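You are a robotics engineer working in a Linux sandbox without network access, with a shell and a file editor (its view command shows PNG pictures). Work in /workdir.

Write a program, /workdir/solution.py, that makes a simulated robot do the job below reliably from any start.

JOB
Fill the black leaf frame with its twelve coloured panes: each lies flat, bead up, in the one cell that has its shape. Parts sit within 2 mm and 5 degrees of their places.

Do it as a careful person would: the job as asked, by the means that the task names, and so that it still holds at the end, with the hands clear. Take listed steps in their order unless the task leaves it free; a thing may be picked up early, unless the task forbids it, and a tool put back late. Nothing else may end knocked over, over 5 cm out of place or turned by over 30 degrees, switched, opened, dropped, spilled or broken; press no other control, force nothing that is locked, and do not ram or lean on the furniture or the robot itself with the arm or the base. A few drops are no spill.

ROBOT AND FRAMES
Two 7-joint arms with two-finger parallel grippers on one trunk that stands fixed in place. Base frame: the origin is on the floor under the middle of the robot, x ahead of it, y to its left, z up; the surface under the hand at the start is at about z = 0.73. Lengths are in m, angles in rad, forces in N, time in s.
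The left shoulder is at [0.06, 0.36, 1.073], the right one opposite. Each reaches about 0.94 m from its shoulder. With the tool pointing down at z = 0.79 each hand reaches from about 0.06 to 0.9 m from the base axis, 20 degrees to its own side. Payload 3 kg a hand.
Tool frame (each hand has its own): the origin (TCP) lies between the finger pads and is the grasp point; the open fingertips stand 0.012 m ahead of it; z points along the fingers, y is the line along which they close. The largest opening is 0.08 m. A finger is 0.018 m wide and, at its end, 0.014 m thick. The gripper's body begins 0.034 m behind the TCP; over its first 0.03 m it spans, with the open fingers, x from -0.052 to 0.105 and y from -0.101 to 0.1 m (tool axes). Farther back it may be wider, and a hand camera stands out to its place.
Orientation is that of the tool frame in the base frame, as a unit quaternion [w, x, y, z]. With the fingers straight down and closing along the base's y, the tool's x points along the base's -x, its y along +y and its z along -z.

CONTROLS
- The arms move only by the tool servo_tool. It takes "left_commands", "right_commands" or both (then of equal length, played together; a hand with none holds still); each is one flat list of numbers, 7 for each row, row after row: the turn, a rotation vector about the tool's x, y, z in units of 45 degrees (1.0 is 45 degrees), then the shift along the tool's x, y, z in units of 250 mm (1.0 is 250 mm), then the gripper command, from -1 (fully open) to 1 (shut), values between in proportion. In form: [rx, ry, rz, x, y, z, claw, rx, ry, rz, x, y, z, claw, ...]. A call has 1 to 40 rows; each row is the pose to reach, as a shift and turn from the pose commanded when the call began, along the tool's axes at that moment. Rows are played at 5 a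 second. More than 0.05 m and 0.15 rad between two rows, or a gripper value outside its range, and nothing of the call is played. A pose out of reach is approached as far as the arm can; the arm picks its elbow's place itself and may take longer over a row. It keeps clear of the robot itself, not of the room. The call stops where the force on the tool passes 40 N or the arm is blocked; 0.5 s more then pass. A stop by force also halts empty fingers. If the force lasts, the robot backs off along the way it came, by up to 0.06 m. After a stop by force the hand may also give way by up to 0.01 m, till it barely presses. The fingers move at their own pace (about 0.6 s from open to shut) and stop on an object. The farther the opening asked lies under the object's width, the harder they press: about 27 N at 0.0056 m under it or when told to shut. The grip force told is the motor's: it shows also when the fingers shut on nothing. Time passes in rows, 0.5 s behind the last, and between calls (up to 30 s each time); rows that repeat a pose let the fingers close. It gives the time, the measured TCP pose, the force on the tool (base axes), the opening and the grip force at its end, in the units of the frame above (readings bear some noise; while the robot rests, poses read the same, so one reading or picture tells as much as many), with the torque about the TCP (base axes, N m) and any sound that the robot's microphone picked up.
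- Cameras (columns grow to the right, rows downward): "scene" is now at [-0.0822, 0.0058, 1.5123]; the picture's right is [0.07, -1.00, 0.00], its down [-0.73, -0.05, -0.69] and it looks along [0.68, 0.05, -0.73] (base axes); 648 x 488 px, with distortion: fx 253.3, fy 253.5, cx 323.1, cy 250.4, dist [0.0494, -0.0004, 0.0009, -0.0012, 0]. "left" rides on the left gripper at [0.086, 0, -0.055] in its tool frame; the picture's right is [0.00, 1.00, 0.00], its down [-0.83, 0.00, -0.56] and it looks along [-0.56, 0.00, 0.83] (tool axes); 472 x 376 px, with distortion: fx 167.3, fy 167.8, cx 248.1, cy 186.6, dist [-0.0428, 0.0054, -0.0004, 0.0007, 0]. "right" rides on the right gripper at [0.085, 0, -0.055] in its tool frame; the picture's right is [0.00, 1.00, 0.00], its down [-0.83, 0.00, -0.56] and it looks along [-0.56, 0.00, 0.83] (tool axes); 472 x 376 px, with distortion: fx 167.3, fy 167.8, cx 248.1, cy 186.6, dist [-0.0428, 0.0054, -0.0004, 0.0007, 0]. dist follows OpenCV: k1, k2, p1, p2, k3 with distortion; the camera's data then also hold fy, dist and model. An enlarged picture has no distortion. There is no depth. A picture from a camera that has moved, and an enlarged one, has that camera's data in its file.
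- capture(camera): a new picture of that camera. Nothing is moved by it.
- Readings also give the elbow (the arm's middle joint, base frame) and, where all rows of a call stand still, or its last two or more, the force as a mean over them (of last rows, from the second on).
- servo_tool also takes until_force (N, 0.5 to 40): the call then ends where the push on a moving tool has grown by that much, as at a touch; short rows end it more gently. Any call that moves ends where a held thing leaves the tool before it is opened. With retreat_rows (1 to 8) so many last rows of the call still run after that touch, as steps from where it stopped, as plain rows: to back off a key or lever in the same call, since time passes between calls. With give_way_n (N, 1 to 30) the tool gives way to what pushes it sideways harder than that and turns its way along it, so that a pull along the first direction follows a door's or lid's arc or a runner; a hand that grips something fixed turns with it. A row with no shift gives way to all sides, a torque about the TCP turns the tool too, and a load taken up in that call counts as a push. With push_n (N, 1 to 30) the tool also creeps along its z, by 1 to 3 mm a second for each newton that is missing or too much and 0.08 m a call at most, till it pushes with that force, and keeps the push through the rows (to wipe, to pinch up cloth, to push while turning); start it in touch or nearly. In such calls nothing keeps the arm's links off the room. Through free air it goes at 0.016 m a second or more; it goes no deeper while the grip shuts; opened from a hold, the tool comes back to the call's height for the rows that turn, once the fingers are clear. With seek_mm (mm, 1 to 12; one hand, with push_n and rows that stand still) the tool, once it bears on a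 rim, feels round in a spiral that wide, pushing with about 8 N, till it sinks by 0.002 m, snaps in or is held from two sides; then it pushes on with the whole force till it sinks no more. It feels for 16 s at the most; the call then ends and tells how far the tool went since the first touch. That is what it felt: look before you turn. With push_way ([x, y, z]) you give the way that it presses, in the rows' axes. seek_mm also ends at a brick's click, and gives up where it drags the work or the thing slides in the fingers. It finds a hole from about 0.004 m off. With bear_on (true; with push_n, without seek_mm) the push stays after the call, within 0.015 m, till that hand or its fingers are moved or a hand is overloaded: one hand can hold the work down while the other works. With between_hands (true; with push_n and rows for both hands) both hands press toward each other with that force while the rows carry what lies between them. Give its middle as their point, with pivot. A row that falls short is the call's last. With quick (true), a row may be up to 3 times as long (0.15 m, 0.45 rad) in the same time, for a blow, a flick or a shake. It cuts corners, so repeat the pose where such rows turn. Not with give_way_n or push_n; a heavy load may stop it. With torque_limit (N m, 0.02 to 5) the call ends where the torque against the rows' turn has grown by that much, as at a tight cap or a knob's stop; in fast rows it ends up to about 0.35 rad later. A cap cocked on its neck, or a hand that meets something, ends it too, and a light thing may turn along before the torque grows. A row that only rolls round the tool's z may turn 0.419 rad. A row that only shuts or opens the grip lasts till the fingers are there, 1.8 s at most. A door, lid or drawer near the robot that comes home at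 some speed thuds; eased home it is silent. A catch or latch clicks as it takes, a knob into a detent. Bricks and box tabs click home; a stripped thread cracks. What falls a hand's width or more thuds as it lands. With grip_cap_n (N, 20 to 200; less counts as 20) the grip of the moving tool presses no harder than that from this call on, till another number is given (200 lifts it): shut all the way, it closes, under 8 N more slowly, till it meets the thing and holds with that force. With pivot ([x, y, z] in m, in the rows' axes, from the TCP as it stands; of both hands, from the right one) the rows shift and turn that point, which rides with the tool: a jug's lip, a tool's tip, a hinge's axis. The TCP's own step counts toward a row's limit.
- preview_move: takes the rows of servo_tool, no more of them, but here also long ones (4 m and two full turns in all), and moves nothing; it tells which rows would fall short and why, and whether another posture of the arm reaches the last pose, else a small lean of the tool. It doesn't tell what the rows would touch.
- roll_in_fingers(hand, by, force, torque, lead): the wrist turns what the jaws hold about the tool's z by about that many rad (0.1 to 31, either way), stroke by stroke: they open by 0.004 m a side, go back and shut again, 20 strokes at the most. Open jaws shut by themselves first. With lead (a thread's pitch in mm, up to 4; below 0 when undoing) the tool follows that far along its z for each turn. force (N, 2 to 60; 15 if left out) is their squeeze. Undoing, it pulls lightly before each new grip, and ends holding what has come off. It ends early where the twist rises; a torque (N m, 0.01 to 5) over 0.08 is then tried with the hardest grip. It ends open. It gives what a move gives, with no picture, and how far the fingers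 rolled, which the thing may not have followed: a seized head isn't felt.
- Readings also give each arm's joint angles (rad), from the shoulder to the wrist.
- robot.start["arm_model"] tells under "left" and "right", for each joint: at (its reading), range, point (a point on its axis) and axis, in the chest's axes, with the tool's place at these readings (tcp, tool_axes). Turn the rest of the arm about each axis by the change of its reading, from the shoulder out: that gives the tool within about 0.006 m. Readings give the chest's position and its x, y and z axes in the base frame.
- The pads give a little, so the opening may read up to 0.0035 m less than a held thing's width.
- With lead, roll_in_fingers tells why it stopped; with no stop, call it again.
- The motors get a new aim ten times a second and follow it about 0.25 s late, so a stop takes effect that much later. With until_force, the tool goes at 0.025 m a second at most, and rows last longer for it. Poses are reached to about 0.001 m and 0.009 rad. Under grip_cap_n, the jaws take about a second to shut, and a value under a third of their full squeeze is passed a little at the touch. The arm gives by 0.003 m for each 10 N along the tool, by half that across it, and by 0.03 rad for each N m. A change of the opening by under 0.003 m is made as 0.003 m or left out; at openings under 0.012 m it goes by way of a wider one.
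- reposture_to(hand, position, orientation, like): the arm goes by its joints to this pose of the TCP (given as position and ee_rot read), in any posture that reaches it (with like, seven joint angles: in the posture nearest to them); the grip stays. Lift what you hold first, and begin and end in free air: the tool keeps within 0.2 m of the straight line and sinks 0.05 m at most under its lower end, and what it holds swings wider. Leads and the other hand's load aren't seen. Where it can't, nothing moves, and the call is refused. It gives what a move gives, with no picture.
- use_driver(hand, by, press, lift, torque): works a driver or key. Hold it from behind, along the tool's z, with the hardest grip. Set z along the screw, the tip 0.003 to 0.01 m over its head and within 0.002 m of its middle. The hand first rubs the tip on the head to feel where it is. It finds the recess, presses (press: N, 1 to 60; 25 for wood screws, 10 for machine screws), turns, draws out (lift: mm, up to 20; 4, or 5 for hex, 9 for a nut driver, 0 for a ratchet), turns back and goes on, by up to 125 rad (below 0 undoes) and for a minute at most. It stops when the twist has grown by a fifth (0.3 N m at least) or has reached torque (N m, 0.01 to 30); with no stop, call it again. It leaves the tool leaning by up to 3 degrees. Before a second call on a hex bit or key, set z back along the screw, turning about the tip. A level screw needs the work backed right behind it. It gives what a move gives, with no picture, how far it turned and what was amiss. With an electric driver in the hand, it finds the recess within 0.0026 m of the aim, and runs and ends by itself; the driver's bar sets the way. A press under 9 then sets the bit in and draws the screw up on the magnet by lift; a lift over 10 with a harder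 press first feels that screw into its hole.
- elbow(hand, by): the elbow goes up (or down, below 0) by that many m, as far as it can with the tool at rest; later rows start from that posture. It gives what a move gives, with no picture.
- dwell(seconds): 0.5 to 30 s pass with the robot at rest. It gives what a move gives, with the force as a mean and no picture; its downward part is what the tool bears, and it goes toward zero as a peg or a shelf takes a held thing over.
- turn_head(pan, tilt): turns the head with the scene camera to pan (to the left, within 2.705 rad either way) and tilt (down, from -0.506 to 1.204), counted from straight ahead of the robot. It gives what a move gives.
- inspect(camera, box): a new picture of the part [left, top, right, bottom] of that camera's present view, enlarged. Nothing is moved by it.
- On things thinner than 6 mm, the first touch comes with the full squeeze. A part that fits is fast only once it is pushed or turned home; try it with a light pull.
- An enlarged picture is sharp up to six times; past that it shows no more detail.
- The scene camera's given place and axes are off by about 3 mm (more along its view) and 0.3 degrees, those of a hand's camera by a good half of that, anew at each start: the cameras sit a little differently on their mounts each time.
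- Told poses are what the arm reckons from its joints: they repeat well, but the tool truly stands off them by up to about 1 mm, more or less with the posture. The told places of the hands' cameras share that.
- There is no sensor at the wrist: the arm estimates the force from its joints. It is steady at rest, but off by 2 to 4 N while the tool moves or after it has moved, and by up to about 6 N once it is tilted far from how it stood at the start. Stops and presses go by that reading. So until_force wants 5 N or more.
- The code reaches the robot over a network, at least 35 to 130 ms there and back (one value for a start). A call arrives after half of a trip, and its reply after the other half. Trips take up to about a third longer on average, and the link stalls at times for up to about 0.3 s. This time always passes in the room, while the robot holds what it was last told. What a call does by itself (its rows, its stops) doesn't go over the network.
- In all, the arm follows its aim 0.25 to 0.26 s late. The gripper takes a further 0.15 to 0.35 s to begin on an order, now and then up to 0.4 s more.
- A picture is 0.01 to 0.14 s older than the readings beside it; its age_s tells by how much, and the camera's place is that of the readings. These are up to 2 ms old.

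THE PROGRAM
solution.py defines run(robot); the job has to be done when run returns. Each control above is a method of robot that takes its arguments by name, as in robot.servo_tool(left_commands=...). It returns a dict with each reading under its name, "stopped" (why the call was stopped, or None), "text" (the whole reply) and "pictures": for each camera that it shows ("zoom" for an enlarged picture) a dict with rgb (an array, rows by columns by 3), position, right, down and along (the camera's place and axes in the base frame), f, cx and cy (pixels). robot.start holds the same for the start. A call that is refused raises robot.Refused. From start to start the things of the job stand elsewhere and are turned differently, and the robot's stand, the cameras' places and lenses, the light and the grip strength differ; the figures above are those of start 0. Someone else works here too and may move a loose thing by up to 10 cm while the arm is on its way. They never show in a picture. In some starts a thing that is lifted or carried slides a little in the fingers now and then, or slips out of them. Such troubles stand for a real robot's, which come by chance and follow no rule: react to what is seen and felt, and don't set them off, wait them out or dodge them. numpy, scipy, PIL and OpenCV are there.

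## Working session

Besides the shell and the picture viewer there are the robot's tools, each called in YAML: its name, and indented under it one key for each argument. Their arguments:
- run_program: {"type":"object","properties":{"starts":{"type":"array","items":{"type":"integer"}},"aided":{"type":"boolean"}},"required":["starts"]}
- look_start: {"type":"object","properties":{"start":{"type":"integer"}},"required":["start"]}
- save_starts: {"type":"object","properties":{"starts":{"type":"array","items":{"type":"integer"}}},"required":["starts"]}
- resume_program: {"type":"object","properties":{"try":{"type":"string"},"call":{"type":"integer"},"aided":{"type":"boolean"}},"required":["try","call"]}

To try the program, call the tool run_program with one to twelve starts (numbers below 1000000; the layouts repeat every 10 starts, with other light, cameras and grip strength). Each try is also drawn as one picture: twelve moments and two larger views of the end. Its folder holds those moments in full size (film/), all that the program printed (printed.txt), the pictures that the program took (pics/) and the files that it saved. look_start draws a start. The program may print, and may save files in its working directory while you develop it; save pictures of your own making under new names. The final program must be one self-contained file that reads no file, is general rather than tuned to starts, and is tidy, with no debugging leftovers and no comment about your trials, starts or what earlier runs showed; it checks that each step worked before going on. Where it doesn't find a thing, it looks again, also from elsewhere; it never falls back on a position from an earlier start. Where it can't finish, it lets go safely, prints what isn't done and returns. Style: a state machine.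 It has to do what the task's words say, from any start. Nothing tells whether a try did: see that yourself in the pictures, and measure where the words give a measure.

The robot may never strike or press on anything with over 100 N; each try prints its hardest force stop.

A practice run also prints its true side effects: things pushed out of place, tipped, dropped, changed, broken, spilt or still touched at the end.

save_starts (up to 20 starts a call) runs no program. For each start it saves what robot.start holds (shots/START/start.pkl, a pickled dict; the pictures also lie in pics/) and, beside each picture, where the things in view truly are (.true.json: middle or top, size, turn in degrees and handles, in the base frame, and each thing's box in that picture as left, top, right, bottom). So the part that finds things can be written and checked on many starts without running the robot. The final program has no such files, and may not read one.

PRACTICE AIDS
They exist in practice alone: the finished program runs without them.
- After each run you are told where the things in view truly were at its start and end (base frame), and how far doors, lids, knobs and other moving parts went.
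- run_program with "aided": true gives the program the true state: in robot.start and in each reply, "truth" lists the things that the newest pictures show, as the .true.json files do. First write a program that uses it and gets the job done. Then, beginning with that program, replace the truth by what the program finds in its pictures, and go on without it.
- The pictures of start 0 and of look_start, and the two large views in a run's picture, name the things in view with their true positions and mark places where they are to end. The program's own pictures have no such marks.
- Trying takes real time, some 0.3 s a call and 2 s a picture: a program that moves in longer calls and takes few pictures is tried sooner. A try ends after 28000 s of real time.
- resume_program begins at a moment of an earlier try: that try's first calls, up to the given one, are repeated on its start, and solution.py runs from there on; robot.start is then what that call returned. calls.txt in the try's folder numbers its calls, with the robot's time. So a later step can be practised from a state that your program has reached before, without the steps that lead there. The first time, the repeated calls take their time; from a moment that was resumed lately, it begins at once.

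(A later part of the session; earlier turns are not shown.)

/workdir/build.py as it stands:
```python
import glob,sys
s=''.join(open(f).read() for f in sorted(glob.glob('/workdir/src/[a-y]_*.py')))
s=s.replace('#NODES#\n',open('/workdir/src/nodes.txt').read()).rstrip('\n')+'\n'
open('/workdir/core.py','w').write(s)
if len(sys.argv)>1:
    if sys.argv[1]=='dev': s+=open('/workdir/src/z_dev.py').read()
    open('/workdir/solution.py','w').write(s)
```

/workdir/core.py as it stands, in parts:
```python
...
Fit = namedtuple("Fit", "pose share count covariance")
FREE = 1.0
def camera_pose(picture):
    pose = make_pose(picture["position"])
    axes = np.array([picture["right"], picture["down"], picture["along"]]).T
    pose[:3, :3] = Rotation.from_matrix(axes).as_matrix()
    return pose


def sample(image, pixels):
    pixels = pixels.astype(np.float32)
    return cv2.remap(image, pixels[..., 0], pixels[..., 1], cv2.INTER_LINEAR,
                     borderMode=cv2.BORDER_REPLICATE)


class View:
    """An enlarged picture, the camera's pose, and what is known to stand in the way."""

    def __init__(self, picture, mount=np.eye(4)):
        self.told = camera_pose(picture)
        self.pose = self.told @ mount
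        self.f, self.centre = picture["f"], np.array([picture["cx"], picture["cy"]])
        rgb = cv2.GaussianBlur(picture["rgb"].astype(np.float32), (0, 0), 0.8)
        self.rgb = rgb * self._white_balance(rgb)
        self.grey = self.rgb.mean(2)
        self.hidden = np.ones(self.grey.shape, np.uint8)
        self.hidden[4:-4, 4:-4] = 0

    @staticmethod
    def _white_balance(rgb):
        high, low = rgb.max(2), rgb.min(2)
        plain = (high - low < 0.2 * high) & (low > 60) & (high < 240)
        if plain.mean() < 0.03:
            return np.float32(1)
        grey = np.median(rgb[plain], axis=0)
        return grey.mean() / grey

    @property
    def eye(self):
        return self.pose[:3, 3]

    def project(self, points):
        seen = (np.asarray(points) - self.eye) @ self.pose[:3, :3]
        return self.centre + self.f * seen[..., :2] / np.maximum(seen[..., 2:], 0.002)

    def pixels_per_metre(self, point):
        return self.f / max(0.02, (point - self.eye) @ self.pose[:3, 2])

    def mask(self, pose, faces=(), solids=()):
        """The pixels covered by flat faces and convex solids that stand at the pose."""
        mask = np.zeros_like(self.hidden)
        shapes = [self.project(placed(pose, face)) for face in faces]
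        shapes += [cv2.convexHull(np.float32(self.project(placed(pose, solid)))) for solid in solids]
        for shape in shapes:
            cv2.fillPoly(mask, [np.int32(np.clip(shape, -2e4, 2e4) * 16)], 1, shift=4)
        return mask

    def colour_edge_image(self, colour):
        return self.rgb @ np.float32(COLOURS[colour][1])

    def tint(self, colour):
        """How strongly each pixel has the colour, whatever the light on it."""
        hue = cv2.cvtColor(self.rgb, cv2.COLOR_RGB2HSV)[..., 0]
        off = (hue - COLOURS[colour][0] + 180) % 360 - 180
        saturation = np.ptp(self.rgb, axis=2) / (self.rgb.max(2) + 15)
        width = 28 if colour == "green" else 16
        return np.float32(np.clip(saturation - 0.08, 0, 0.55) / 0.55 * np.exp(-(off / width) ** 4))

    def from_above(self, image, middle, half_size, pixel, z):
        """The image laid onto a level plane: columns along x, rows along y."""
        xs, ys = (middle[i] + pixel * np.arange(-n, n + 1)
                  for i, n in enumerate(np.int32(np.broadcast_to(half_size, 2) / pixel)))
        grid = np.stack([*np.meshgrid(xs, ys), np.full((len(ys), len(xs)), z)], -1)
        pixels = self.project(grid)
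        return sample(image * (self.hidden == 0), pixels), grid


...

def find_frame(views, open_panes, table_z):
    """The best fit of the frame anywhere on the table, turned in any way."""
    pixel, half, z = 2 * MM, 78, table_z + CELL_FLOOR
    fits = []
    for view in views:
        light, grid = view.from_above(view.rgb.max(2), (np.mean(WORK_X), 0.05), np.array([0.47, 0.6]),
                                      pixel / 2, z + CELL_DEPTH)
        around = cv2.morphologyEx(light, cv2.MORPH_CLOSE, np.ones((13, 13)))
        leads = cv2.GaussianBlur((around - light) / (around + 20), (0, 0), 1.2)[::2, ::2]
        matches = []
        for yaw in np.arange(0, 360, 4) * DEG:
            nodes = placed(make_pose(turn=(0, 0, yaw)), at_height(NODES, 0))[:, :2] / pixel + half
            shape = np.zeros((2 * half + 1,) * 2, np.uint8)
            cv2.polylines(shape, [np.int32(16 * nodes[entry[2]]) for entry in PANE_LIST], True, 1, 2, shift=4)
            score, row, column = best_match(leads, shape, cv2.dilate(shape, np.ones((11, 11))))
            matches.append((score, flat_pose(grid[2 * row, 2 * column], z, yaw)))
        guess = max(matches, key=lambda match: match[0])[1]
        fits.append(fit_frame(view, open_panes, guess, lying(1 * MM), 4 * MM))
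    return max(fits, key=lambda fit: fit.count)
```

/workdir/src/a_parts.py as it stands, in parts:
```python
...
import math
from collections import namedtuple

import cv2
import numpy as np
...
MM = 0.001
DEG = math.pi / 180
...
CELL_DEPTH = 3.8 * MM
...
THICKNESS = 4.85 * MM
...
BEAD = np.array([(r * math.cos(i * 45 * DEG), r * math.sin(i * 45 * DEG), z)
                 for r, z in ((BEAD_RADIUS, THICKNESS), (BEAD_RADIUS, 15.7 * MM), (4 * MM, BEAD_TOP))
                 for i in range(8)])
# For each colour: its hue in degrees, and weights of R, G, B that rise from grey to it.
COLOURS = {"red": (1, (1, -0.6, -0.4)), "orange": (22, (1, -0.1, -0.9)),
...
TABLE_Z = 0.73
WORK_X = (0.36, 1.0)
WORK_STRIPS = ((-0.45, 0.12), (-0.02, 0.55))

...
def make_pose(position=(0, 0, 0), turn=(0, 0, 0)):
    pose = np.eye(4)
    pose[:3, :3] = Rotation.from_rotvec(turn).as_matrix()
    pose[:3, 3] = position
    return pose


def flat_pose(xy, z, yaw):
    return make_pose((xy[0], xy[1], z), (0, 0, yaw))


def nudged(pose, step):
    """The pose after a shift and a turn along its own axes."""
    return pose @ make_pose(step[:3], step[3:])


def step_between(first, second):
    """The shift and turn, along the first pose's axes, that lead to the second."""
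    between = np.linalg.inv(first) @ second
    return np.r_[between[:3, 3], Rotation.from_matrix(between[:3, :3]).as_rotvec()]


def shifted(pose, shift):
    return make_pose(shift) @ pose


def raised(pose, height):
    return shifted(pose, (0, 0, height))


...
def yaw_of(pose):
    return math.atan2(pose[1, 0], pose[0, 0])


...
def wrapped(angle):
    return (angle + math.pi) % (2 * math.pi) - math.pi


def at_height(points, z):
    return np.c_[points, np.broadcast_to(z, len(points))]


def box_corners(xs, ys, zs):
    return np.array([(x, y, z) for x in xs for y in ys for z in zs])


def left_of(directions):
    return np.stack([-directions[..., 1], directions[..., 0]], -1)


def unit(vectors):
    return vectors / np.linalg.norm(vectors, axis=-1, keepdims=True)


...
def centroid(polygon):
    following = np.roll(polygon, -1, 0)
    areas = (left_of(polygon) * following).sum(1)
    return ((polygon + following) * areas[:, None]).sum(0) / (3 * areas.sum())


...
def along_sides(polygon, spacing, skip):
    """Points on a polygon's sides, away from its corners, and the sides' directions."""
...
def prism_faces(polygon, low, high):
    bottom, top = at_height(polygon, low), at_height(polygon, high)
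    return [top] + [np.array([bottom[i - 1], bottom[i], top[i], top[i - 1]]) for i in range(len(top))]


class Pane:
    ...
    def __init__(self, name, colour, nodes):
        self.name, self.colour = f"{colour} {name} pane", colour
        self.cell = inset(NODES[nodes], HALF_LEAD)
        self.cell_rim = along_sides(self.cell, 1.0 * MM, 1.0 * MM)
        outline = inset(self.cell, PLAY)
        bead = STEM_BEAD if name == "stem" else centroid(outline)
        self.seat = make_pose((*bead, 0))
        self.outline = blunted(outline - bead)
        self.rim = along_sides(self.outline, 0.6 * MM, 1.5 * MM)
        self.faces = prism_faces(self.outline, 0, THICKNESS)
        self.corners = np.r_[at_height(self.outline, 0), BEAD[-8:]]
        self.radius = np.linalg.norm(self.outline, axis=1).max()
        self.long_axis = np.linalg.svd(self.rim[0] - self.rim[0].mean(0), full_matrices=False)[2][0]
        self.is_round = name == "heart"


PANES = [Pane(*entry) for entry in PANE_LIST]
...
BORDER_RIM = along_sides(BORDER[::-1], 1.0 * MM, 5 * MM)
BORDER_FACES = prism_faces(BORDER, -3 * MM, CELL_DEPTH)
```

```bash
cd /workdir
python - <<'EOF'
s=open('/workdir/src/b_vision.py').read()
head=s[:s.index('class View:')]
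new='''class View:
    """An enlarged picture, the camera's pose, and what is known to stand in the way."""

    def __init__(self, picture, mount=np.eye(4)):
        self.told = camera_pose(picture)
        self.pose = self.told @ mount
        self.f, self.centre = picture["f"], np.array([picture["cx"], picture["cy"]])
        rgb = cv2.GaussianBlur(picture["rgb"].astype(np.float32), (0, 0), 0.8)
        self.rgb = rgb * self._white_balance(rgb)
        self.grey = self.rgb.mean(2)
        self.hidden = np.ones(self.grey.shape, np.uint8)
        self.hidden[4:-4, 4:-4] = 0
        self._tints = {}

    @staticmethod
    def _white_balance(rgb):
        pixels = rgb[::4, ::4]
        high, low = pixels.max(2), pixels.min(2)
        plain = (high - low < 0.2 * high) & (low > 60) & (high < 240)
        if plain.mean() < 0.03:
            return np.float32(1)
        grey = np.median(pixels[plain], axis=0)
        return grey.mean() / grey

    @property
    def eye(self):
        return self.pose[:3, 3]

    def project(self, points):
        seen = (np.asarray(points) - self.eye) @ self.pose[:3, :3]
        return self.centre + self.f * seen[..., :2] / np.maximum(seen[..., 2:], 0.002)

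    def pixels_per_metre(self, point):
        return self.f / max(0.02, (point - self.eye) @ self.pose[:3, 2])

    def mask(self, pose, faces=(), solids=()):
        """The pixels covered by flat faces and convex solids that stand at the pose."""
        mask = np.zeros_like(self.hidden)
        shapes = [self.project(placed(pose, face)) for face in faces]
        shapes += [cv2.convexHull(np.float32(self.project(placed(pose, solid)))) for solid in solids]
        for shape in shapes:
            cv2.fillPoly(mask, [np.int32(np.clip(shape, -2e4, 2e4) * 16)], 1, shift=4)
        return mask

    def panes_mask(self, poses):
        mask = np.zeros_like(self.hidden)
        for pane, pose in poses.items():
            mask |= self.mask(pose, pane.faces, [BEAD])
        return mask

    def tint(self, colour):
        """How strongly each pixel has the colour, from 0 to 1, whatever the light on it."""
        if colour not in self._tints:
            hue, saturation, value = cv2.split(cv2.cvtColor(self.rgb, cv2.COLOR_RGB2HSV))
            middle, width = HUES[colour]
            off = (hue - middle + 180) % 360 - 180
            strength = np.clip(saturation * value / (value + 15) - 0.08, 0, 0.55) / 0.55
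            self._tints[colour] = np.float32(strength * np.exp(-np.square(np.square(off / width))))
        return self._tints[colour]

    def from_above(self, image, middle, half_size, pixel):
        """The image laid onto the level plane through the middle: columns along x, rows along y."""
        xs, ys = (middle[i] + pixel * np.arange(-n, n + 1)
                  for i, n in enumerate(np.int32(np.round(np.broadcast_to(half_size, 2) / pixel))))
        grid = np.stack([*np.meshgrid(xs, ys), np.full((len(ys), len(xs)), middle[2])], -1)
        return sample(image * (self.hidden == 0), self.project(grid)), grid


def edge_pixels(view, pose, points, directions):
    """Where edge points are seen, and the edges' normals there, towards their left side."""
    pixels = view.project(placed(pose, points))
    onward = view.project(placed(pose, points + 0.1 * MM * directions)) - pixels
    return pixels, -left_of(unit(onward))


def covers(mask, pixels):
    columns = np.clip(np.round(pixels[:, 0]), 0, mask.shape[1] - 1).astype(int)
    rows = np.clip(np.round(pixels[:, 1]), 0, mask.shape[0] - 1).astype(int)
    return mask[rows, columns] > 0


def pane_edges(pane, lowest, view, pose):
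    """Points and directions of the pane's outline as the camera sees it.

    lowest: the height from which on its sides show."""
    points, directions = pane.rim
    eye = placed(np.linalg.inv(pose), view.eye)
    facing = ((points - eye[:2]) * left_of(directions)).sum(1) / np.linalg.norm(eye)
    clean = (facing < 0.02) | (facing > 0.17)
    points = at_height(points, np.where(facing > 0.02, lowest, THICKNESS))[clean]
    directions = at_height(directions, 0)[clean]
    ring = cv2.convexHull(np.float32(view.project(placed(pose, BEAD))), clockwise=True,
                          returnPoints=False)[:, 0]
    bead_points, bead_directions = along_sides(BEAD[ring], 0.6 * MM, 0.5 * MM)
    points, directions = np.r_[points, bead_points], np.r_[directions, bead_directions]
    pixels, normals = edge_pixels(view, pose, points, directions)
    body = view.mask(pose, prism_faces(pane.outline, lowest, THICKNESS), [BEAD])
    outermost = ~covers(body, pixels - 2.5 * normals)
    return points[outermost], directions[outermost]


def frame_edges(open_panes, view, pose):
    """Points and directions of the black frame's edges against open cells and the mat."""
    eye = placed(np.linalg.inv(pose), view.eye)
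    points, directions = (np.concatenate(part) for part in zip(BORDER_RIM, *(p.cell_rim for p in open_panes)))
    facing = ((eye[:2] - points) * left_of(directions)).sum(1) > 0
    on_border = np.arange(len(points)) < len(BORDER_RIM[0])
    points, directions = at_height(points, np.where(facing, 0, CELL_DEPTH)), at_height(directions, 0)
    pixels, normals = edge_pixels(view, pose, points, directions)
    floor, opening = (view.mask(pose, [at_height(pane.cell, z) for pane in open_panes])
                      for z in (0, CELL_DEPTH))
    bright = pixels + 2.5 * normals
    seen = np.where(on_border, ~facing & ~covers(view.mask(pose, BORDER_FACES), bright),
                    covers(floor & opening, bright))
    return points[seen], directions[seen]


def find_steps(image, pixels, normals, window):
    """How far along each normal the image steps most steeply, and whether it steps at all.

    In a grey image only a rise counts, in a coloured one any change."""
    offsets = np.arange(-window - 1.5, window + 1.51, 0.5)
    profiles = sample(image, pixels[:, None] + offsets[:, None] * normals[:, None])
    slopes = (profiles[:, 4:] - profiles[:, :-4]) / 2
    if slopes.ndim == 3:
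        slopes = np.linalg.norm(slopes, axis=2) / 2
    offsets = offsets[2:-2]
    peaks = (slopes[:, 1:-1] >= slopes[:, :-2]) & (slopes[:, 1:-1] > slopes[:, 2:])
    merit = peaks * slopes[:, 1:-1] * (1 - 0.5 * (offsets[1:-1] / (window + 1)) ** 2)
    rows, best = np.arange(len(pixels)), merit.argmax(1) + 1
    before, peak, after = (slopes[rows, best + i] for i in (-1, 0, 1))
    fraction = 0.5 * (before - after) / np.minimum(before - 2 * peak + after, -1e-6)
    return offsets[best] + 0.5 * np.clip(fraction, -1, 1), merit.max(1) > 2.0


def fit_edges(view, images, edges, guess, spread, search, hidden=0):
    """Moves the guessed pose until the model's edges lie on those of the picture.

    images: one for the wide first rounds and one for the narrow last ones; spread: how far the
    guess may be off along and about each of its axes; search: how far from the model's edges
    the first round looks. The share of edge points that agree in the end rates the fit."""
    hidden = cv2.dilate(view.hidden | hidden, np.ones((5, 5)))
    prior = np.diag(1 / np.square(spread))
    windows = [max(2.0, search * view.pixels_per_metre(guess[:3, 3]))]
    while windows[-1] > 2.0:
        windows.append(max(2.0, 0.62 * windows[-1]))
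    pose = guess
    rounds = [(images[0], window) for window in windows[:1] + windows] + [(images[1], 2.0)] * 2
    for image, window in rounds:
        points, directions = edges(view, pose)
        pixels, normals = edge_pixels(view, pose, points, directions)
        seen = ~covers(hidden, pixels)
        if seen.sum() < 20:
            return Fit(guess, 0.0, 0, np.linalg.inv(prior))
        points, pixels, normals = points[seen], pixels[seen], normals[seen]
        offsets, found = find_steps(image, pixels, normals, window)
        goals = (pixels * normals).sum(1) + offsets
        noise = 0.12 * window * math.sqrt(len(points) / 25)
        for _ in range(3):
            camera = np.linalg.inv(view.pose) @ pose
            rays = placed(camera, points)
            misses = goals - (view.project(placed(pose, points)) * normals).sum(1)
            pull = np.c_[normals, -(normals * rays[:, :2]).sum(1) / rays[:, 2]] * view.f / rays[:, 2:]
            pull = pull @ camera[:3, :3]
            slopes = np.c_[pull, np.cross(points, pull)]
            weights = found / (1 + (misses / (0.3 * window)) ** 2) ** 1.5 / noise ** 2
            information = slopes.T @ (slopes * weights[:, None]) + prior
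            gradient = slopes.T @ (weights * misses) - prior @ step_between(guess, pose)
            pose = nudged(pose, np.linalg.solve(information, gradient))
    agreement = found * np.clip(1.4 - np.abs(misses), 0, 1)
    return Fit(pose, float(agreement.mean()), int(agreement.sum()), np.linalg.inv(information))


def fit_pane(view, pane, guess, spread, search, hidden=0, lowest=0.0):
    return fit_edges(view, (100 * view.tint(pane.colour), view.rgb), partial(pane_edges, pane, lowest),
                     guess, spread, search, hidden)


def fit_frame(view, open_panes, guess, spread, search, hidden=0):
    return fit_edges(view, (view.grey, view.grey), partial(frame_edges, open_panes),
                     guess, spread, search, hidden)


def lying(height_spread, lean_spread=0.001):
    """The spread of a thing that lies anywhere on a level surface."""
    return np.array([FREE, FREE, height_spread, lean_spread, lean_spread, FREE])


def best_match(image, shape, field):
    """Where the image correlates best with the shape, within the shape's field."""
    weights = np.float32(field / field.sum())
    kernel = weights * (shape - (weights * shape).sum())
    mean, square, product = (cv2.matchTemplate(picture, np.float32(window), cv2.TM_CCORR)
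                             for picture, window in ((image, weights), (image * image, weights), (image, kernel)))
    variance = np.maximum(square - mean * mean, 0) + 0.002
    scores = product / np.sqrt(variance * (kernel * shape).sum())
    _, score, _, (column, row) = cv2.minMaxLoc(scores)
    return score, row + shape.shape[0] // 2, column + shape.shape[1] // 2


def match_pane(view, pane, spot, distance, turns, pixel):
    """Scores and poses of the pane, best first, with its bead within the distance of the spot."""
    half = int((max(pane.radius, 35 * MM) + 14 * MM) / pixel)
    image, grid = view.from_above(view.tint(pane.colour), spot, half * pixel + distance, pixel)
    eye, margin = view.eye - spot, np.ones((2 * int(4 * MM / pixel) + 1,) * 2)
    matches = []
    for turn in turns:
        shadows = [eye[:2] + (points[:, :2] - eye[:2]) * eye[2] / (eye[2] - points[:, 2:])
                   for points in (placed(turn, face) for face in pane.faces + [BEAD])]
        shadows[-1] = cv2.convexHull(np.float32(shadows[-1]))
        fine = np.zeros((3 * (2 * half + 1),) * 2, np.uint8)
        for shadow in shadows:
            cv2.fillPoly(fine, [np.int32(16 * (3 * (shadow / pixel + half) + 1))], 255, shift=4)
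        shape = cv2.resize(fine, None, fx=1 / 3, fy=1 / 3, interpolation=cv2.INTER_AREA) / np.float32(255)
        score, row, column = best_match(image, shape, cv2.dilate(shape, margin) > 0.3)
        matches.append((score, shifted(turn, grid[row, column])))
    return sorted(matches, key=lambda match: -match[0])


def spun(pose, angles):
    """The pose's orientation, turned about its own z by each of the angles in degrees."""
    return [shifted(pose, -pose[:3, 3]) @ make_pose(turn=(0, 0, angle * DEG)) for angle in angles]


def locate_pane(view, pane, expected, distance):
    """The best fit of a pane that lies about as expected."""
    angles = range(0, 360, 7) if pane.is_round else range(-12, 13, 4)
    matches = match_pane(view, pane, expected[:3, 3], distance, spun(expected, angles), 1 * MM)
    fits = [fit_pane(view, pane, pose, lying(2 * MM, 0.03), 2.5 * MM)
            for _, pose in matches[:None if pane.is_round else 2]]
    return max(fits, key=lambda fit: fit.share)


def find_panes(views, panes, middle, half_size, taken=()):
    """The rough poses of those panes that the views show lying flat around the middle."""
    candidates, turns = [], spun(np.eye(4), range(0, 360, 10))
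    for view in views:
        for colour in sorted({pane.colour for pane in panes}):
            tint, grid = view.from_above(view.tint(colour), middle, half_size, 2 * MM)
            blobs = cv2.GaussianBlur(tint, (0, 0), 4) - cv2.GaussianBlur(tint, (0, 0), 15)
            for _ in range(8):
                _, strength, _, (column, row) = cv2.minMaxLoc(blobs)
                if strength < 0.15:
                    break
                cv2.circle(blobs, (column, row), 20, 0, -1)
                candidates += [(*match_pane(view, pane, grid[row, column], 36 * MM, turns, 2 * MM)[0], pane)
                               for pane in panes if pane.colour == colour]
    found, taken = {}, list(taken)
    for score, pose, pane in sorted(candidates, key=lambda candidate: -candidate[0]):
        centre = placed(pose, pane.centre)
        if score > 0.7 and pane not in found and all(math.dist(centre[:2], t[:2]) > 20 * MM for t in taken):
            found[pane] = pose
            taken.append(centre)
    return found


'''
tail=s[s.index('def find_frame('):]
tail=tail.replace('''(np.mean(WORK_X), 0.05), np.array([0.47, 0.6]),
                                      pixel / 2, z + CELL_DEPTH)''','''(*WORK_MIDDLE, z + CELL_DEPTH),
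                                      WORK_HALF_SIZE + 0.1, pixel / 2)''')
open('/workdir/src/b_vision.py','w').write(head+new+tail)
a=open('/workdir/src/a_parts.py').read()
i=a.index('# For each colour');j=a.index('TABLE_Z')
a=a[:i]+'''HUES = {"red": (1, 16), "orange": (22, 14), "yellow": (45, 16), "green": (80, 28), "brown": (22, 18)}

'''+a[j:]
a=a.replace('''WORK_X = (0.36, 1.0)
WORK_STRIPS = ((-0.45, 0.12), (-0.02, 0.55))''','''WORK_MIDDLE = np.array([0.68, 0.05])
WORK_HALF_SIZE = np.array([0.34, 0.5])''')
a=a.replace('from collections import namedtuple\n','from collections import namedtuple\nfrom functools import partial\n')
a=a.replace("        self.radius =","        self.centre = np.r_[centroid(self.outline), 0]\n        self.radius =")
open('/workdir/src/a_parts.py','w').write(a)
EOF
python build.py && cat > t_survey.py <<'EOF'
import pickle,json,glob,sys,time
import core
from core import *
def truth(n):
    T=json.load(open(f'shots/{n}/pics/000_scene.true.json'))['things']
    return [t for t in T if t['name']=='leaf pane'],[t for t in T if t['name']=='leaf frame']
for n in map(int,sys.argv[1:]):
    L=pickle.load(open(f'runs/006_start{n}/geo.pkl','rb'))
    V=[View(l['pic']) for l in L if l['tag']=='scene']
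    t1=time.time()
    P=find_panes(V,PANES,(*WORK_MIDDLE,TABLE_Z),WORK_HALF_SIZE);t2=time.time()
    TP,TF=truth(n);s=''
    for k,p in enumerate(PANES):
        if p not in P: s+=f' {k}:MISSING';continue
        c=placed(P[p],p.centre)[:2]
        d=[np.hypot(*(np.array(t['centre'][:2])-c)) for t in TP];j=int(np.argmin(d))
        sc=max(match_pane(v,p,P[p][:3,3],0.004,spun(P[p],[0]),0.002)[0][0] for v in V)
        s+=f" {k}{'' if j==k else '->%d'%j}:{d[j]*1000:.0f}/{wrapped(yaw_of(P[p])-TP[j]['yaw']*DEG)/DEG:.0f}/{sc*100:.0f}"
    print(n,len(TP),f'{t2-t1:.0f}s',s)
EOF
python t_survey.py 0 3 4 5 7 8 11 16 19
```

```text
0 12 10s  0:9/1/93 1:6/3/92 2:12/-1/95 3:16/-5/83 4:7/2/95 5:10/-5/86 6:11/2/92 7:14/-2/95 8:6/-2/93 9:5/2/92 10:6/2/95 11:8/-1/87
3 12 10s  0:9/3/92 1:6/-1/95 2:6/-4/89 3:7/0/93 4:4/-5/82 5:8/-4/85 6:6/2/94 7:11/-2/93 8:6/3/94 9:8/-3/92 10:4/0/97 11:5/-1/85
4 12 8s  0:5/-3/92 1:8/-1/95 2:7/-4/88 3:10/-2/91 4:5/3/89 5:8/-1/95 6:9/2/94 7:9/1/96 8:6/-3/95 9:4/6/89 10:4/-4/95 11:0/0/84
5 12 9s  0:2/0/95 1:0/-4/92 2:6/-4/88 3:5/-4/89 4:3/-0/97 5:5/-3/91 6:6/2/95 7:5/0/96 8:3/4/93 9:5/2/94 10:1/-7/96 11:5/-2/85
7 12 10s  0:13/3/92 1:13/-0/96 2:16/-4/90 3:16/2/90 4:13/-2/93 5:12/1/93 6:15/1/95 7:14/-1/95 8:10/-3/92 9:11/3/89 10:8/1/95 11:12/-2/82
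8 12 9s  0:5/-4/93 1:5/2/97 2:9/-4/89 3:5/-4/86 4:6/-3/91 5:8/3/90 6:9/2/96 7:3/-5/88 8:2/1/97 9:1/-1/94 10:2/3/96 11:3/-1/86
11 12 10s  0:8/-5/90 1:9/3/93 2:5/-4/89 3:9/3/91 4:5/-3/90 5:8/4/87 6:7/1/97 7:15/-3/92 8:11/-3/95 9:8/6/90 10:7/-3/96 11:6/-3/85
16 12 10s  0:11/0/92 1:7/-5/93 2:11/-4/88 3:9/-1/95 4:7/4/86 5:8/-1/95 6:12/3/92 7:10/0/94 8:6/1/94 9:5/-3/91 10:5/106/94 11:6/2/84
19 12 11s  0:15/0/92 1:14/1/94 2:13/-4/88 3:19/-2/90 4:15/-2/92 5:13/3/87 6:15/3/92 7:19/-3/92 8:12/-4/93 9:10/5/89 10:11/2/95 11:11/4/80
```

```bash
cd /workdir && python - <<'EOF'
import json
for n in (0,3,7):
    for t in json.load(open(f'shots/{n}/pics/000_scene.true.json'))['things']:
        if t['name']!='leaf pane': print(n,t['name'],t['centre'],t['size'])
import pickle
s=pickle.load(open('shots/0/start.pkl','rb'));print(s.keys());print({k:(v if k!='rgb' else v.shape) for k,v in s['pictures']['left'].items()})
EOF
cat > src/c_arms.py <<'EOF'
# ------------------------------------------------------------------------------------ arms
DOWN = make_pose(turn=(0, math.pi, 0))
SHOULDER = np.array([0.06, 0.36, 1.073])
PARKED = np.array([0.36, 0.54, 1.02])
FLANGE, WRIST_OFFSET, WRIST_REACH = 0.207, 0.088, 0.7194
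ROLL_MIDDLE, ROLL_RANGE = -45 * DEG, 154 * DEG
OPENING = 20 * MM
# Hands turn only within this box, clear of what stands at the sides of the table.
TURNING_BOX = (np.array([0.0, -0.22, 0.0]), np.array([0.78, 0.22, 2.0]))


def zoom_box(camera, pose, points):
    """The box around the points in the plain picture of a camera that stands at the pose."""
    seen = placed(np.linalg.inv(pose), points)
    rays = np.clip(seen[:, :2] / np.maximum(seen[:, 2:], 0.01), -2, 2)
    lens = np.array([[camera["f"], 0, camera["cx"]], [0, camera.get("fy", camera["f"]), camera["cy"]], [0, 0, 1]])
    pixels = cv2.projectPoints(at_height(rays, 1), np.zeros(3), np.zeros(3), lens,
                               np.array(camera.get("dist", [0] * 5), float))[0][:, 0]
    size = np.array(camera["rgb"].shape[1::-1])
    low = np.clip(pixels.min(0), 0, size - 41)
    return [int(value) for value in (*low, *np.clip(pixels.max(0), low + 40, size - 1))]


def around(point, radius):
    angles = np.arange(0, 360, 30) * DEG
    return point + radius * np.c_[np.cos(angles), np.sin(angles), 0 * angles]


def hand_solids(opening):
    """Convex solids, in the tool's axes, that cover what the hand's camera sees of the hand."""
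    solids = [box_corners((-0.05, 0.022), (-0.11, 0.11), (-0.06, -0.034))]
    for side in (-1, 1):
        def across(*distances):
            return side * (opening / 2 + np.array(distances))
        solids.append(box_corners((-0.0095, 0.0095), across(-0.001, 0.015), (-0.009, 0.012)))
        solids.append(np.r_[box_corners((-0.012, 0.012), across(0.007, 0.016), [-0.009]),
                            box_corners((-0.012, 0.012), across(0.005, 0.03), [-0.036])])
    return solids


class Arm:
    """One arm, with its gripper and its camera."""

    def __init__(self, robot, name):
        self.robot, self.name = robot, name
        self.side = 1 if name == "left" else -1
        self.shoulder = SHOULDER * (1, self.side, 1)
        self.parked = make_pose(PARKED * (1, self.side, 1)) @ DOWN
        self.reading = robot.start
        self.aim = self.pose
        self.claw = -1.0
        self.camera = robot.start["pictures"][name]
        self.camera_in_tool = np.linalg.inv(self.pose) @ camera_pose(self.camera)
        self.mount = np.eye(4)
        self.is_calibrated = False

    @property
    def pose(self):
        w, x, y, z = self.reading[f"{self.name}_ee_rot"]
        return make_pose(self.reading[f"{self.name}_position"], Rotation.from_quat((x, y, z, w)).as_rotvec())

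    @property
    def width(self):
        return self.reading[f"{self.name}_width"]

    @property
    def holds_bead(self):
        return self.claw > 0.9 and -4 * MM < self.width - BEAD_WIDTH < 2 * MM

    def is_at(self, pose):
        step = step_between(pose, self.pose)
        return np.linalg.norm(step[:3]) < 2.5 * MM and np.linalg.norm(step[3:]) < 0.03

    def bearing(self, pose):
        return math.atan2(pose[1, 3] - self.shoulder[1], pose[0, 3] - self.shoulder[0])

    def roll(self, pose):
        """How far the wrist is turned from the middle of its range."""
        return wrapped(math.atan2(-pose[0, 1], pose[1, 1]) - self.bearing(pose) - self.side * ROLL_MIDDLE)

    def heading(self, pose):
        """The hand's turn about the vertical, counted through the wrist's range."""
        return self.bearing(pose) + self.side * ROLL_MIDDLE + self.roll(pose)

    def spare_reach(self, pose):
        wrist = pose[:3, 3] - FLANGE * pose[:3, 2] - self.shoulder
        along = wrist @ pose[:3, 2]
        return WRIST_REACH - math.hypot(along, math.sqrt(max(wrist @ wrist - along ** 2, 0)) - WRIST_OFFSET)

    def line(self, start, goal):
        """Rows from the start to the goal, turning the way that the wrist allows."""
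        headings = self.heading(start), self.heading(goal)
        leans = [make_pose(turn=(0, 0, -heading)) @ shifted(pose, -pose[:3, 3])
                 for heading, pose in zip(headings, (start, goal))]
        shift, turn, lean = goal[:3, 3] - start[:3, 3], headings[1] - headings[0], step_between(*leans)
        count = math.ceil(max(np.linalg.norm(shift) / 0.03, (abs(turn) + np.linalg.norm(lean)) / 0.12) - 0.001)
        return [make_pose(start[:3, 3] + part * shift, (0, 0, headings[0] + part * turn)) @ nudged(leans[0], part * lean)
                for part in np.arange(1, count + 1) / max(count, 1)]

    def route(self, start, goal):
        """Rows from the start to the goal by way of the turning box."""
        stops = [start, goal]
        step = step_between(start, goal)
        if np.linalg.norm(step[:3]) > 0.04 or np.linalg.norm(step[3:]) > 0.2:
            stops[1:1] = [shifted(pose, np.clip(pose[:3, 3], *TURNING_BOX) - pose[:3, 3]) for pose in stops]
        return [row for first, second in zip(stops, stops[1:]) for row in self.line(first, second)]

    def commands(self, poses):
        steps = [step_between(self.aim, pose) for pose in poses]
        rows = [(*step[3:] / (45 * DEG), *step[:3] / 0.25, self.claw) for step in steps]
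        return {f"{self.name}_commands": [float(value) for row in rows for value in row]}

    def would_reach(self, poses):
        stride = math.ceil(len(poses) / 40)
        preview = self.robot.preview_move(**self.commands(poses[::-stride][::-1]))
        return not any("would fall short" in key for key in preview)

    def follow(self, poses, **options):
        """Plays the poses as rows. False if the arm was stopped on the way."""
        for first in range(0, len(poses), 40):
            rows = poses[first:first + 40]
            self.reading = self.robot.servo_tool(**self.commands(rows), **options)
            if self.reading["stopped"]:
                self.aim = self.pose
                return False
            self.aim = rows[-1]
        return True

    def travel(self, goal, way=None, **options):
        """Moves through free air. False if the goal isn't reached."""
        for _ in range(2):
            if not self.follow((way or self.route)(self.aim, goal) + [goal], **options):
                return False
            if self.is_at(goal):
                return True
            self.aim = self.pose
        return False

    def rise_to(self, z):
        return self.aim[2, 3] >= z or self.travel(raised(self.aim, z - self.aim[2, 3]), self.line)

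    def grip(self, opening):
        self.claw = 1 - opening / 0.04
        self.follow([self.aim] * 3)

    def look(self, points):
        """An enlarged view of the points, and the tool's pose as the camera's place tells it."""
        box = zoom_box(self.camera, self.pose @ self.camera_in_tool, points)
        view = View(self.robot.inspect(camera=self.name, box=box)["pictures"]["zoom"], self.mount)
        tool = view.told @ np.linalg.inv(self.camera_in_tool)
        view.hidden |= view.mask(tool, solids=hand_solids(self.width))
        return view, tool

    def calibrate(self, sightings):
        """Finds how the camera sits on its mount from (view, fit) pairs of one level thing.

        Returns the pose of that thing."""
        first = sightings[0][1].pose
        level = flat_pose(first[:2, 3], first[2, 3], yaw_of(first))
        arm_noise = np.diag(np.square([0.25 * MM] * 3 + [0.001] * 3))
        weights = [np.linalg.inv(np.linalg.cholesky(fit.covariance + arm_noise)) for _, fit in sightings]

        def misfits(values):
            mount, thing = nudged(np.eye(4), values[:6]), nudged(level, values[6:])
            seen = [weight @ step_between(thing, view.told @ mount @ np.linalg.inv(view.pose) @ fit.pose)
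                    for weight, (view, fit) in zip(weights, sightings)]
            return np.concatenate([*seen, values[:3] / (2.5 * MM), values[3:6] / 0.004, values[9:11] / 0.001,
                                   [(thing[2, 3] - TABLE_Z - CELL_FLOOR) / (1 * MM)]])

        values = least_squares(misfits, np.zeros(12), x_scale=MM).x
        self.mount, self.is_calibrated = nudged(np.eye(4), values[:6]), True
        return nudged(level, values[6:])


EOF
cat > src/d_plan.py <<'EOF'
# -------------------------------------------------------------------------------- planning
# A hold is the tool's pose in a pane's axes; the jaws close on two flats of the bead.
Hold = namedtuple("Hold", "heading tilt pose")
Plan = namedtuple("Plan", "cost arm pane hold stage")
HOVER = 30 * MM
CARRY_HEIGHT = 35 * MM
SIDE_LIMIT = 0.37
HAND_BOXES = np.array([[(-0.009, -0.024, -0.034), (0.009, 0.024, 0.012)],
                       [(-0.052, -0.101, -0.064), (0.105, 0.101, -0.034)]])
HAND_BODY = box_corners((-0.035, 0.035), (-0.101, 0.101), [-0.034])


def make_hold(heading, tilt):
    height = THICKNESS + (1.8 + 12 * math.cos(tilt) + 9 * abs(math.sin(tilt))) * MM
    return Hold(heading, tilt, flat_pose((0, 0), height, heading) @ make_pose(turn=(0, tilt, 0)) @ DOWN)


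HOLDS = [make_hold((22.5 + 45 * i) * DEG, tilt * DEG) for i in range(8) for tilt in (0, -10, 10, 20, 30, 38, 45)]


def hold_cost(pane, hold):
    """Upright holds are best, and those in which the pane lies across the camera's view."""
    across = abs(pane.long_axis @ (-math.sin(hold.heading), math.cos(hold.heading)))
    return 1.5 * abs(hold.tilt) + (0 if pane.is_round else 0.6 * (1 - across))


def beads_of(poses):
    return np.concatenate([placed(pose, BEAD) for pose in poses] + [np.zeros((1, 3))])


def hand_cost(arm, tool, beads):
    """What speaks against the hand standing there; infinite where it can't."""
    spare = min(arm.spare_reach(tool), arm.spare_reach(raised(tool, HOVER)))
    if spare < 2 * MM or abs(arm.roll(tool)) > ROLL_RANGE:
        return math.inf
    points = (beads - tool[:3, 3]) @ tool[:3, :3]
    outside = np.maximum(HAND_BOXES[:, :1] - points, points - HAND_BOXES[:, 1:])
    clearance = np.linalg.norm(np.maximum(outside, 0), axis=2).min()
    if clearance < 1.5 * MM:
        return math.inf
    overhang = np.abs(placed(tool, HAND_BODY)[:, 1]).max() - SIDE_LIMIT
    return 0.4 * max(0, 1 - spare / (12 * MM)) + max(0, 1 - clearance / (6 * MM)) + 8 * max(0, overhang)


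def transfers(arms, pane, start, goal, beads):
    """(cost, arm, hold) for each way to take the pane at the start and put it down at the goal."""
    options = []
    for arm in arms:
        for hold in HOLDS:
            cost = hold_cost(pane, hold) + hand_cost(arm, start @ hold.pose, beads)
            if cost < math.inf:
                cost += hand_cost(arm, goal @ hold.pose, beads)
            if cost < math.inf:
                turn = abs(arm.heading(goal @ hold.pose) - arm.heading(start @ hold.pose))
                options.append((cost + 0.03 * turn, arm, hold))
    return options


def direct_plans(arms, pane, pose, seat, beads):
    """Plans that take the pane straight to its cell, where a tilted hand counts double."""
    return [Plan(cost + 1.5 * abs(hold.tilt), arm, pane, hold, None)
            for cost, arm, hold in transfers(arms, pane, pose, seat, beads)]


def staged_plans(arms, pane, pose, seat, beads, stages):
    """Plans that first move the pane to a stage from which it can be taken to its cell."""
    plans = []
    for stage in stages:
        onward = min((plan.cost for plan in direct_plans(arms, pane, stage, seat, beads)), default=math.inf)
        if onward < math.inf:
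            plans += [Plan(0.9 + cost + onward, arm, pane, hold, stage)
                      for cost, arm, hold in transfers(arms, pane, pose, stage, beads)]
    return plans


def misfit(pane, pose, seat):
    """How far the pane's outline, seen from above, stands out over that of a centred pane."""
    points, directions = pane.rim
    moved = placed(np.linalg.inv(seat) @ pose, at_height(points, 0))[:, :2] - points
    return -(moved * left_of(directions)).sum(1).min()


EOF
```

```text
0 leaf frame [0.71, 0.009, 0.736] [0.193, 0.239, 0.007]
0 large silicone mat [0.71, 0.01, 0.731] [0.25, 0.27, 0.002]
0 letter s block [0.675, 0.385, 0.742] [0.02, 0.032, 0.023]
0 letter n block [0.61, 0.445, 0.742] [0.024, 0.032, 0.023]
3 leaf frame [0.66, 0.058, 0.736] [0.193, 0.239, 0.007]
3 large silicone mat [0.66, 0.06, 0.731] [0.25, 0.27, 0.002]
3 letter s block [0.625, 0.435, 0.742] [0.02, 0.032, 0.023]
3 letter n block [0.56, 0.495, 0.742] [0.024, 0.032, 0.023]
7 letter s block [0.675, 0.385, 0.742] [0.02, 0.032, 0.023]
7 letter n block [0.61, 0.445, 0.742] [0.024, 0.032, 0.023]
7 letter a block [0.75, 0.43, 0.742] [0.026, 0.032, 0.023]
7 leaf frame [0.71, 0.009, 0.736] [0.193, 0.239, 0.007]
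dict_keys(['stopped', 'text', 'time', 'left_position', 'left_ee_rot', 'left_force', 'left_ft_torque', 'left_width', 'left_gripper_force', 'left_joint angles', 'left_elbow', 'right_position', 'right_ee_rot', 'right_force', 'right_ft_torque', 'right_width', 'right_gripper_force', 'right_joint angles', 'right_elbow', 'chest position', 'chest axes', 'head pan, tilt', 'pictures', 'arm_model'])
{'position': array([0.4745, 0.1756, 1.0892]), 'right': array([-9.0e-04,  1.0e+00, -1.1e-03]), 'down': array([0.8266, 0.0013, 0.5628]), 'along': array([ 5.628e-01, -4.000e-04, -8.266e-01]), 'f': 167.3, 'cx': 248.1, 'cy': 186.6, 'fy': 167.8, 'dist': array([-0.0428,  0.0054, -0.0004,  0.0007,  0.    ]), 'model': 'radial', 'age_s': 0.114, 'rgb': (376, 472, 3)}
```

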